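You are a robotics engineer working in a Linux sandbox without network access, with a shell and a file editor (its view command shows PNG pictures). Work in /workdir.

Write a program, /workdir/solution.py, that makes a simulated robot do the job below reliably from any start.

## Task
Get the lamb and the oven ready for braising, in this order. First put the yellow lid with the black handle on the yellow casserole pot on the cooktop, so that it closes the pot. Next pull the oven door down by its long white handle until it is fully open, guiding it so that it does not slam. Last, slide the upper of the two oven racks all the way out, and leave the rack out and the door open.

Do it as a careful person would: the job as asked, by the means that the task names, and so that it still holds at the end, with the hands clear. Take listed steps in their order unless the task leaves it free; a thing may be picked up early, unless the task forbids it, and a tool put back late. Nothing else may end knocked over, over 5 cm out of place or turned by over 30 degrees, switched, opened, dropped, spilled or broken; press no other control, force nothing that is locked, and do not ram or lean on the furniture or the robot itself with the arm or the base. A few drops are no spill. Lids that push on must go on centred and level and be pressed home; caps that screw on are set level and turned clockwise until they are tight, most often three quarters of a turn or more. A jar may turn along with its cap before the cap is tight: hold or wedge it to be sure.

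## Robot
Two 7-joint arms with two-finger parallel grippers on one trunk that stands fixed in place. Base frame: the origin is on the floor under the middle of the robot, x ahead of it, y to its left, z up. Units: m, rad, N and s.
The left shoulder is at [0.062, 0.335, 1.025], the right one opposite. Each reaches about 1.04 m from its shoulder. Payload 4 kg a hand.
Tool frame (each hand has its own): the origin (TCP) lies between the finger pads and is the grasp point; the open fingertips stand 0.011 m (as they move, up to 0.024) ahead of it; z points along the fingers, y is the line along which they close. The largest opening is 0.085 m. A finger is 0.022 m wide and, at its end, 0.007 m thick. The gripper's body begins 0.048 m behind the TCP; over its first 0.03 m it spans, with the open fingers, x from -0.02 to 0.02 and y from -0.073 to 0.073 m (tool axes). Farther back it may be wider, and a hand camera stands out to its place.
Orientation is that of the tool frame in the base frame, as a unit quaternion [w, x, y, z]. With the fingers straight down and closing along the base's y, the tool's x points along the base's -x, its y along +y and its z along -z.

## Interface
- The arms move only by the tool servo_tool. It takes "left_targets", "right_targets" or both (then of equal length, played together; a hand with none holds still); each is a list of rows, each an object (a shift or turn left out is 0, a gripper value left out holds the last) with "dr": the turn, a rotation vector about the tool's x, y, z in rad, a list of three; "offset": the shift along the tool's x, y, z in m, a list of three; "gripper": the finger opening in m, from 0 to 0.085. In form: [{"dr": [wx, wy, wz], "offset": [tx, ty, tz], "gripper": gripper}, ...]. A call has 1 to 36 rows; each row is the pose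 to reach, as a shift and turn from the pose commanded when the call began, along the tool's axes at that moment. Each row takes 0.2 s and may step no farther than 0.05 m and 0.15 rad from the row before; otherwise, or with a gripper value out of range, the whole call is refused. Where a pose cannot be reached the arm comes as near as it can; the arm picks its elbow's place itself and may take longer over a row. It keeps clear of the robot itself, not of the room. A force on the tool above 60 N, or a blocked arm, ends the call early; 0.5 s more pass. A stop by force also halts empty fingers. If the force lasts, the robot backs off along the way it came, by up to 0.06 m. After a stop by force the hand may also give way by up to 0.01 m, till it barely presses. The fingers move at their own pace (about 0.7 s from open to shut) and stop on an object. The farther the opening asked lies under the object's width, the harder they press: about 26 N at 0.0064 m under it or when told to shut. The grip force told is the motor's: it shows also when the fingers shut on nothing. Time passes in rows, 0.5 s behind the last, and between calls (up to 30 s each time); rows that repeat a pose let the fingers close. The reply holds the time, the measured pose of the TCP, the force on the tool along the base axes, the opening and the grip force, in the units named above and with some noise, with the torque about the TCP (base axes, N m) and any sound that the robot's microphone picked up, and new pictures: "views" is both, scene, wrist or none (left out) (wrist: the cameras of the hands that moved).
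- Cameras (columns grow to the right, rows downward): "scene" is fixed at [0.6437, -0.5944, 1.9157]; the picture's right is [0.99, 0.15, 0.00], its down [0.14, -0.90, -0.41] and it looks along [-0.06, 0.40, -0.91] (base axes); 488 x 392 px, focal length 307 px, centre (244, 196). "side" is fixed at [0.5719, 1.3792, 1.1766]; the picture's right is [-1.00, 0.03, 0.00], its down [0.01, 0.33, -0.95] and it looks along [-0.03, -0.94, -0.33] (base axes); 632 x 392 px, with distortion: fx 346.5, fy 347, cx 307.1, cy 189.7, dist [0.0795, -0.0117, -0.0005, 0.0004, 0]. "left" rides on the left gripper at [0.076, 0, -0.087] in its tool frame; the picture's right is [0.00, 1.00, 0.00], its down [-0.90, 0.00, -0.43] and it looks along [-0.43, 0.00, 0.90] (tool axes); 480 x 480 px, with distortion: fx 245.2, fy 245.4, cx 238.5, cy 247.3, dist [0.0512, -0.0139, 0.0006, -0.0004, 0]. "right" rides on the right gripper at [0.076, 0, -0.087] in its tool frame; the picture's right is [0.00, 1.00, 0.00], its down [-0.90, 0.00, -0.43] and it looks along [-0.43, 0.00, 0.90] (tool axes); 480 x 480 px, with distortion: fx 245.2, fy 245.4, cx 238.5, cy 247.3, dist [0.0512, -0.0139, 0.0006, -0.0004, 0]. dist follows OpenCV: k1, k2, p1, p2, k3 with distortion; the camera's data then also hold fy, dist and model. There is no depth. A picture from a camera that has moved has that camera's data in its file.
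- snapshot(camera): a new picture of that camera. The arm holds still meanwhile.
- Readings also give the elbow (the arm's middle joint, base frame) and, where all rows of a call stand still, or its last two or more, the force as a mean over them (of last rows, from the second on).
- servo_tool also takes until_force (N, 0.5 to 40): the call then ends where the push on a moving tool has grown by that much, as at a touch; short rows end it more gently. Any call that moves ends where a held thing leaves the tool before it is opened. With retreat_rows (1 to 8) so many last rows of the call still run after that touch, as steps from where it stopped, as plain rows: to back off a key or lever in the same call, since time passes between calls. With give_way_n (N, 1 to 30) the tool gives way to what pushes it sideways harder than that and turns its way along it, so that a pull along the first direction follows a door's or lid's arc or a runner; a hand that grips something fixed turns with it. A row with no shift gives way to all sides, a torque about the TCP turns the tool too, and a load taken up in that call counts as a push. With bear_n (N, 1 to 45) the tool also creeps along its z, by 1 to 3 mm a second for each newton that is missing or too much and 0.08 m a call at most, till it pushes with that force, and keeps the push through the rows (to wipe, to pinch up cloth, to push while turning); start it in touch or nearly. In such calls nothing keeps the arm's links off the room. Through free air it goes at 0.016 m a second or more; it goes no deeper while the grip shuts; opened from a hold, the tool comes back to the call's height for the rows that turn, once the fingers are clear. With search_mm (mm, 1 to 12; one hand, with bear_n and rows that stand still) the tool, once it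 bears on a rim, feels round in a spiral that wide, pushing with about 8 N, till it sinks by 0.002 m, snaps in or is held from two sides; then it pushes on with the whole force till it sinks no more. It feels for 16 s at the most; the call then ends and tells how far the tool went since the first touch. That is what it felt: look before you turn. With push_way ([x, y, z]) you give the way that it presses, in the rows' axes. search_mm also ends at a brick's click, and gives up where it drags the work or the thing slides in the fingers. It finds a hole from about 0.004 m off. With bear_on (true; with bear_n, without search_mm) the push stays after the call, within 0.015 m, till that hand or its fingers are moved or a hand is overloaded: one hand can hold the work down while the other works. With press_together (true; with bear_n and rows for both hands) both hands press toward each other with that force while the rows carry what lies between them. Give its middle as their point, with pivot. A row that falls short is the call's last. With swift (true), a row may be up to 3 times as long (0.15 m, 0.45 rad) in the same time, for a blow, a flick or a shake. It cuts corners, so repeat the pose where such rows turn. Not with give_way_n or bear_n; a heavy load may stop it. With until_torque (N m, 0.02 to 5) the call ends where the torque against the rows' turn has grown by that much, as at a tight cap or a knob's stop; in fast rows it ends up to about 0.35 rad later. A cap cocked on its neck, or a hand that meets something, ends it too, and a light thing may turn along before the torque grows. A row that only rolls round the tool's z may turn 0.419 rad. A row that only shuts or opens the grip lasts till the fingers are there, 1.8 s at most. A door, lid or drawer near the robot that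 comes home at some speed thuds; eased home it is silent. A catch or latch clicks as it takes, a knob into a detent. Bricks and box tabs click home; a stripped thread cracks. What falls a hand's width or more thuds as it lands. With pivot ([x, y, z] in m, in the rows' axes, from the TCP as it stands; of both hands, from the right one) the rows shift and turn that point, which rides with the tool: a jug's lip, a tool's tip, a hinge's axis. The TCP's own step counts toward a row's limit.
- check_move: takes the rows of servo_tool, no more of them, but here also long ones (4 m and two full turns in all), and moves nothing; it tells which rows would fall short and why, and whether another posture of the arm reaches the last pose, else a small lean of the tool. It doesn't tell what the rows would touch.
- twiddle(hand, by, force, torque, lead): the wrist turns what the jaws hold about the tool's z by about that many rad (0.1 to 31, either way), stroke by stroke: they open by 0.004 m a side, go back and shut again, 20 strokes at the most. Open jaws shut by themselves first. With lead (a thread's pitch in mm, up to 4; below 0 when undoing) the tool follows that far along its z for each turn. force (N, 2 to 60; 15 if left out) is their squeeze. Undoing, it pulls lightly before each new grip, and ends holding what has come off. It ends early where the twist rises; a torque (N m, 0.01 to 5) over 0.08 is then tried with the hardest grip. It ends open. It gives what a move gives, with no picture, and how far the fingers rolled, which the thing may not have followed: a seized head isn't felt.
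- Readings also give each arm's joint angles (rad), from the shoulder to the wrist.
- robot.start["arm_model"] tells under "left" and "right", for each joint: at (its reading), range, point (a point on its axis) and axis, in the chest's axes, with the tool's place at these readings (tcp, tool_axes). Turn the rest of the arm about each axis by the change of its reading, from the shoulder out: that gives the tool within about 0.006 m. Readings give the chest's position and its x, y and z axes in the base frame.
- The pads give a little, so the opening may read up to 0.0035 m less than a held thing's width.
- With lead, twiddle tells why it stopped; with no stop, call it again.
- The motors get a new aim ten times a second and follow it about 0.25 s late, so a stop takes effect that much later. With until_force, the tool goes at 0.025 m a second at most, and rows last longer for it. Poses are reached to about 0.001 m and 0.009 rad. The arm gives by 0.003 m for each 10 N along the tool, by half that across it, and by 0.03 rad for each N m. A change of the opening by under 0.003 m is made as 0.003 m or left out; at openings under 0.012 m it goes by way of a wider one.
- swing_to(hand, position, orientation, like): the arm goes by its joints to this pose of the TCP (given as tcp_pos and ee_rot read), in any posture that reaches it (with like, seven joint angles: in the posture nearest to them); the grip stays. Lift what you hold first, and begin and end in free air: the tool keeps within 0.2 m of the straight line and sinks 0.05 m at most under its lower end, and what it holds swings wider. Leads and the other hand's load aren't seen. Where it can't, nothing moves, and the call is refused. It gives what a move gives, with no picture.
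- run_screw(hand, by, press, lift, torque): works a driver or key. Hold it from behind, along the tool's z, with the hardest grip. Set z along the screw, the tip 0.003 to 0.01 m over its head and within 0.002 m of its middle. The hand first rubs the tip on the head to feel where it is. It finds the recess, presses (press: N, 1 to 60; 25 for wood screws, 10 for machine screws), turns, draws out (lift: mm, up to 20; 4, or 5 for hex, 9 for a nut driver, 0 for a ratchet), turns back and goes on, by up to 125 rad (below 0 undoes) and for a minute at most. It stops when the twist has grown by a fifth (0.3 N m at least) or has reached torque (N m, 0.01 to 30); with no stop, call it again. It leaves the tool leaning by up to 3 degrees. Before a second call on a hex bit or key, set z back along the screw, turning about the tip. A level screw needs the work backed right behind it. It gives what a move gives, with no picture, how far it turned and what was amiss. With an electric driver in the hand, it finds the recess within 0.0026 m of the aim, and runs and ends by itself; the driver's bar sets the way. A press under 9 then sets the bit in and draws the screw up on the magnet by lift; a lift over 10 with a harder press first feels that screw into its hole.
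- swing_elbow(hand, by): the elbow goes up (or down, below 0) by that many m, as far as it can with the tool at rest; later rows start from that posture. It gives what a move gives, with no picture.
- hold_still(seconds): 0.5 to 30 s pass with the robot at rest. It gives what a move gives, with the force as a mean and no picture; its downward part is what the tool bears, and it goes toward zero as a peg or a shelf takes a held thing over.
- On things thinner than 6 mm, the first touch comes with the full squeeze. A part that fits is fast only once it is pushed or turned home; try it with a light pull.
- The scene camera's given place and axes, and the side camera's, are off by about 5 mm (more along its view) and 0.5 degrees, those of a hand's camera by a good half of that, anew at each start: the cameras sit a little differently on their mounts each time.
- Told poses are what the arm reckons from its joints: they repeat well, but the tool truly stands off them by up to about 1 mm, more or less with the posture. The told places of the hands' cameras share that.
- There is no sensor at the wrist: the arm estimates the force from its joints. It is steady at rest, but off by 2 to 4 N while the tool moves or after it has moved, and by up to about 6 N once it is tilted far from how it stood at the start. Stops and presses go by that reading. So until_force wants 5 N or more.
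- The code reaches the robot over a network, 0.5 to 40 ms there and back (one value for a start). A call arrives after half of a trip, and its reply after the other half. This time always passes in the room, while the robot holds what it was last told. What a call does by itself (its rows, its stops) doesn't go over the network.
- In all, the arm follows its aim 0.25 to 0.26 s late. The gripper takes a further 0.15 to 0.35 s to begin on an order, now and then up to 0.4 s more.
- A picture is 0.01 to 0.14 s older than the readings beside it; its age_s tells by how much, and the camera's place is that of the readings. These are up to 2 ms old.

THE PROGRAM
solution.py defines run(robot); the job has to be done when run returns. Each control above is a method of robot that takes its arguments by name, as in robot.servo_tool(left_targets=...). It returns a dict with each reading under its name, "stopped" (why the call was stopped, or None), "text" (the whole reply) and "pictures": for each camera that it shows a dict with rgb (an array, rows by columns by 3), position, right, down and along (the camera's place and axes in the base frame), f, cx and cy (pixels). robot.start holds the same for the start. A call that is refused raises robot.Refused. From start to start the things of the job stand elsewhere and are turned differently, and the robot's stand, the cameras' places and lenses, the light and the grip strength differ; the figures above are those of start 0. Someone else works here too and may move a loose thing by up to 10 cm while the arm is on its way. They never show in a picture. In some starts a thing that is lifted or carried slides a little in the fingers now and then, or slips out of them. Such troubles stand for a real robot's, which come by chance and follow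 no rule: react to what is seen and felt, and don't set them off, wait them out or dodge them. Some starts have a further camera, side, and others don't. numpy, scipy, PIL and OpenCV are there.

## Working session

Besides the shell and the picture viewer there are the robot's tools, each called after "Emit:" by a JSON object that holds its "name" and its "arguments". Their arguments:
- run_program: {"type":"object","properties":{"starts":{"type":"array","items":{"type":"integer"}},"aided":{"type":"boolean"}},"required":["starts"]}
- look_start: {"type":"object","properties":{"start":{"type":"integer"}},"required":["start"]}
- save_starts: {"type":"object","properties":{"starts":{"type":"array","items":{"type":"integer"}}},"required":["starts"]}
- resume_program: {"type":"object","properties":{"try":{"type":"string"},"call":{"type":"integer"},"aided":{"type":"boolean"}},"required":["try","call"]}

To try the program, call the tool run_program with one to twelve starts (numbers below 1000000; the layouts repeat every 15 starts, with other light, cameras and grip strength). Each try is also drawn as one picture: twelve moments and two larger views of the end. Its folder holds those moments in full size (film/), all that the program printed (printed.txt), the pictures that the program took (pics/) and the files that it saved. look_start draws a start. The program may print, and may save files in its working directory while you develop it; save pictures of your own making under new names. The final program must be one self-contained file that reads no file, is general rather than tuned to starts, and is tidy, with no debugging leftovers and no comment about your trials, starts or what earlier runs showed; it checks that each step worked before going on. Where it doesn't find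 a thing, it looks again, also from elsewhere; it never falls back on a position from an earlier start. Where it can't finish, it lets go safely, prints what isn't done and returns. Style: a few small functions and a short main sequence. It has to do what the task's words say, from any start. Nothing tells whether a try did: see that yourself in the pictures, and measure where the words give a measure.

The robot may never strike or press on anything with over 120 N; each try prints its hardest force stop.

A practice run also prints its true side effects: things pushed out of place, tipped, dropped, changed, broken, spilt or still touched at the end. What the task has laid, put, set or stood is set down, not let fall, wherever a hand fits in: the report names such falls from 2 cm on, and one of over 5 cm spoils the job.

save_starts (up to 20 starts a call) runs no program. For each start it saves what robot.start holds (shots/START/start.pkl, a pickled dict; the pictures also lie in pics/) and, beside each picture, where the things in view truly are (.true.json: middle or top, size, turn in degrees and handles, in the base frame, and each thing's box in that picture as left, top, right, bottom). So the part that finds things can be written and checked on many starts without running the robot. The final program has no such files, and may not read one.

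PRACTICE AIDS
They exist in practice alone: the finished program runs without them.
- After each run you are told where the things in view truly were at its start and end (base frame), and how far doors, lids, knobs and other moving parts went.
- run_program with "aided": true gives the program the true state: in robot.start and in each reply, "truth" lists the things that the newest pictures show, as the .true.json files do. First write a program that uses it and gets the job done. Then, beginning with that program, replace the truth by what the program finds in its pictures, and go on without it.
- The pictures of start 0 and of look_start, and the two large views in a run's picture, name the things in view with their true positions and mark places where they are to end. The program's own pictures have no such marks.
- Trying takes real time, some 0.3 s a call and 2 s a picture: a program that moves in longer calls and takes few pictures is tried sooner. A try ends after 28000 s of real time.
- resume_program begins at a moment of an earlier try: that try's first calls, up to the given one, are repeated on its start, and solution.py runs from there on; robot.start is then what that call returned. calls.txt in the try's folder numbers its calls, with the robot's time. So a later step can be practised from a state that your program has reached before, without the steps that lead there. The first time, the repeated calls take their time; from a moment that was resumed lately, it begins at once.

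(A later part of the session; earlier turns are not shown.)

View /workdir/dev/ends_060.png

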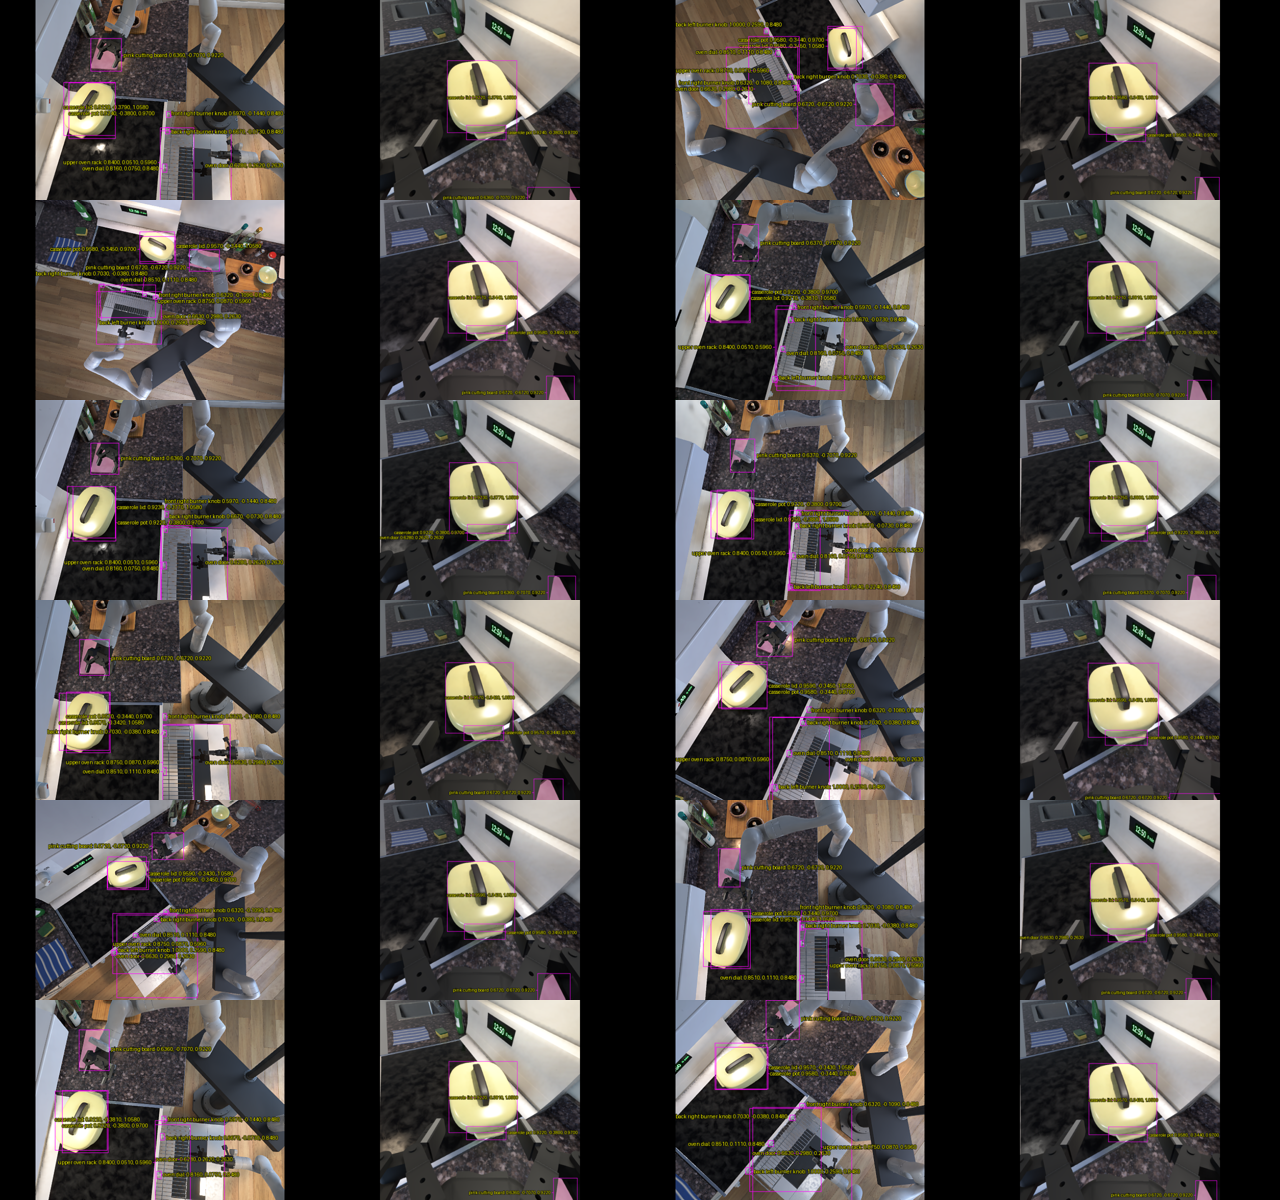

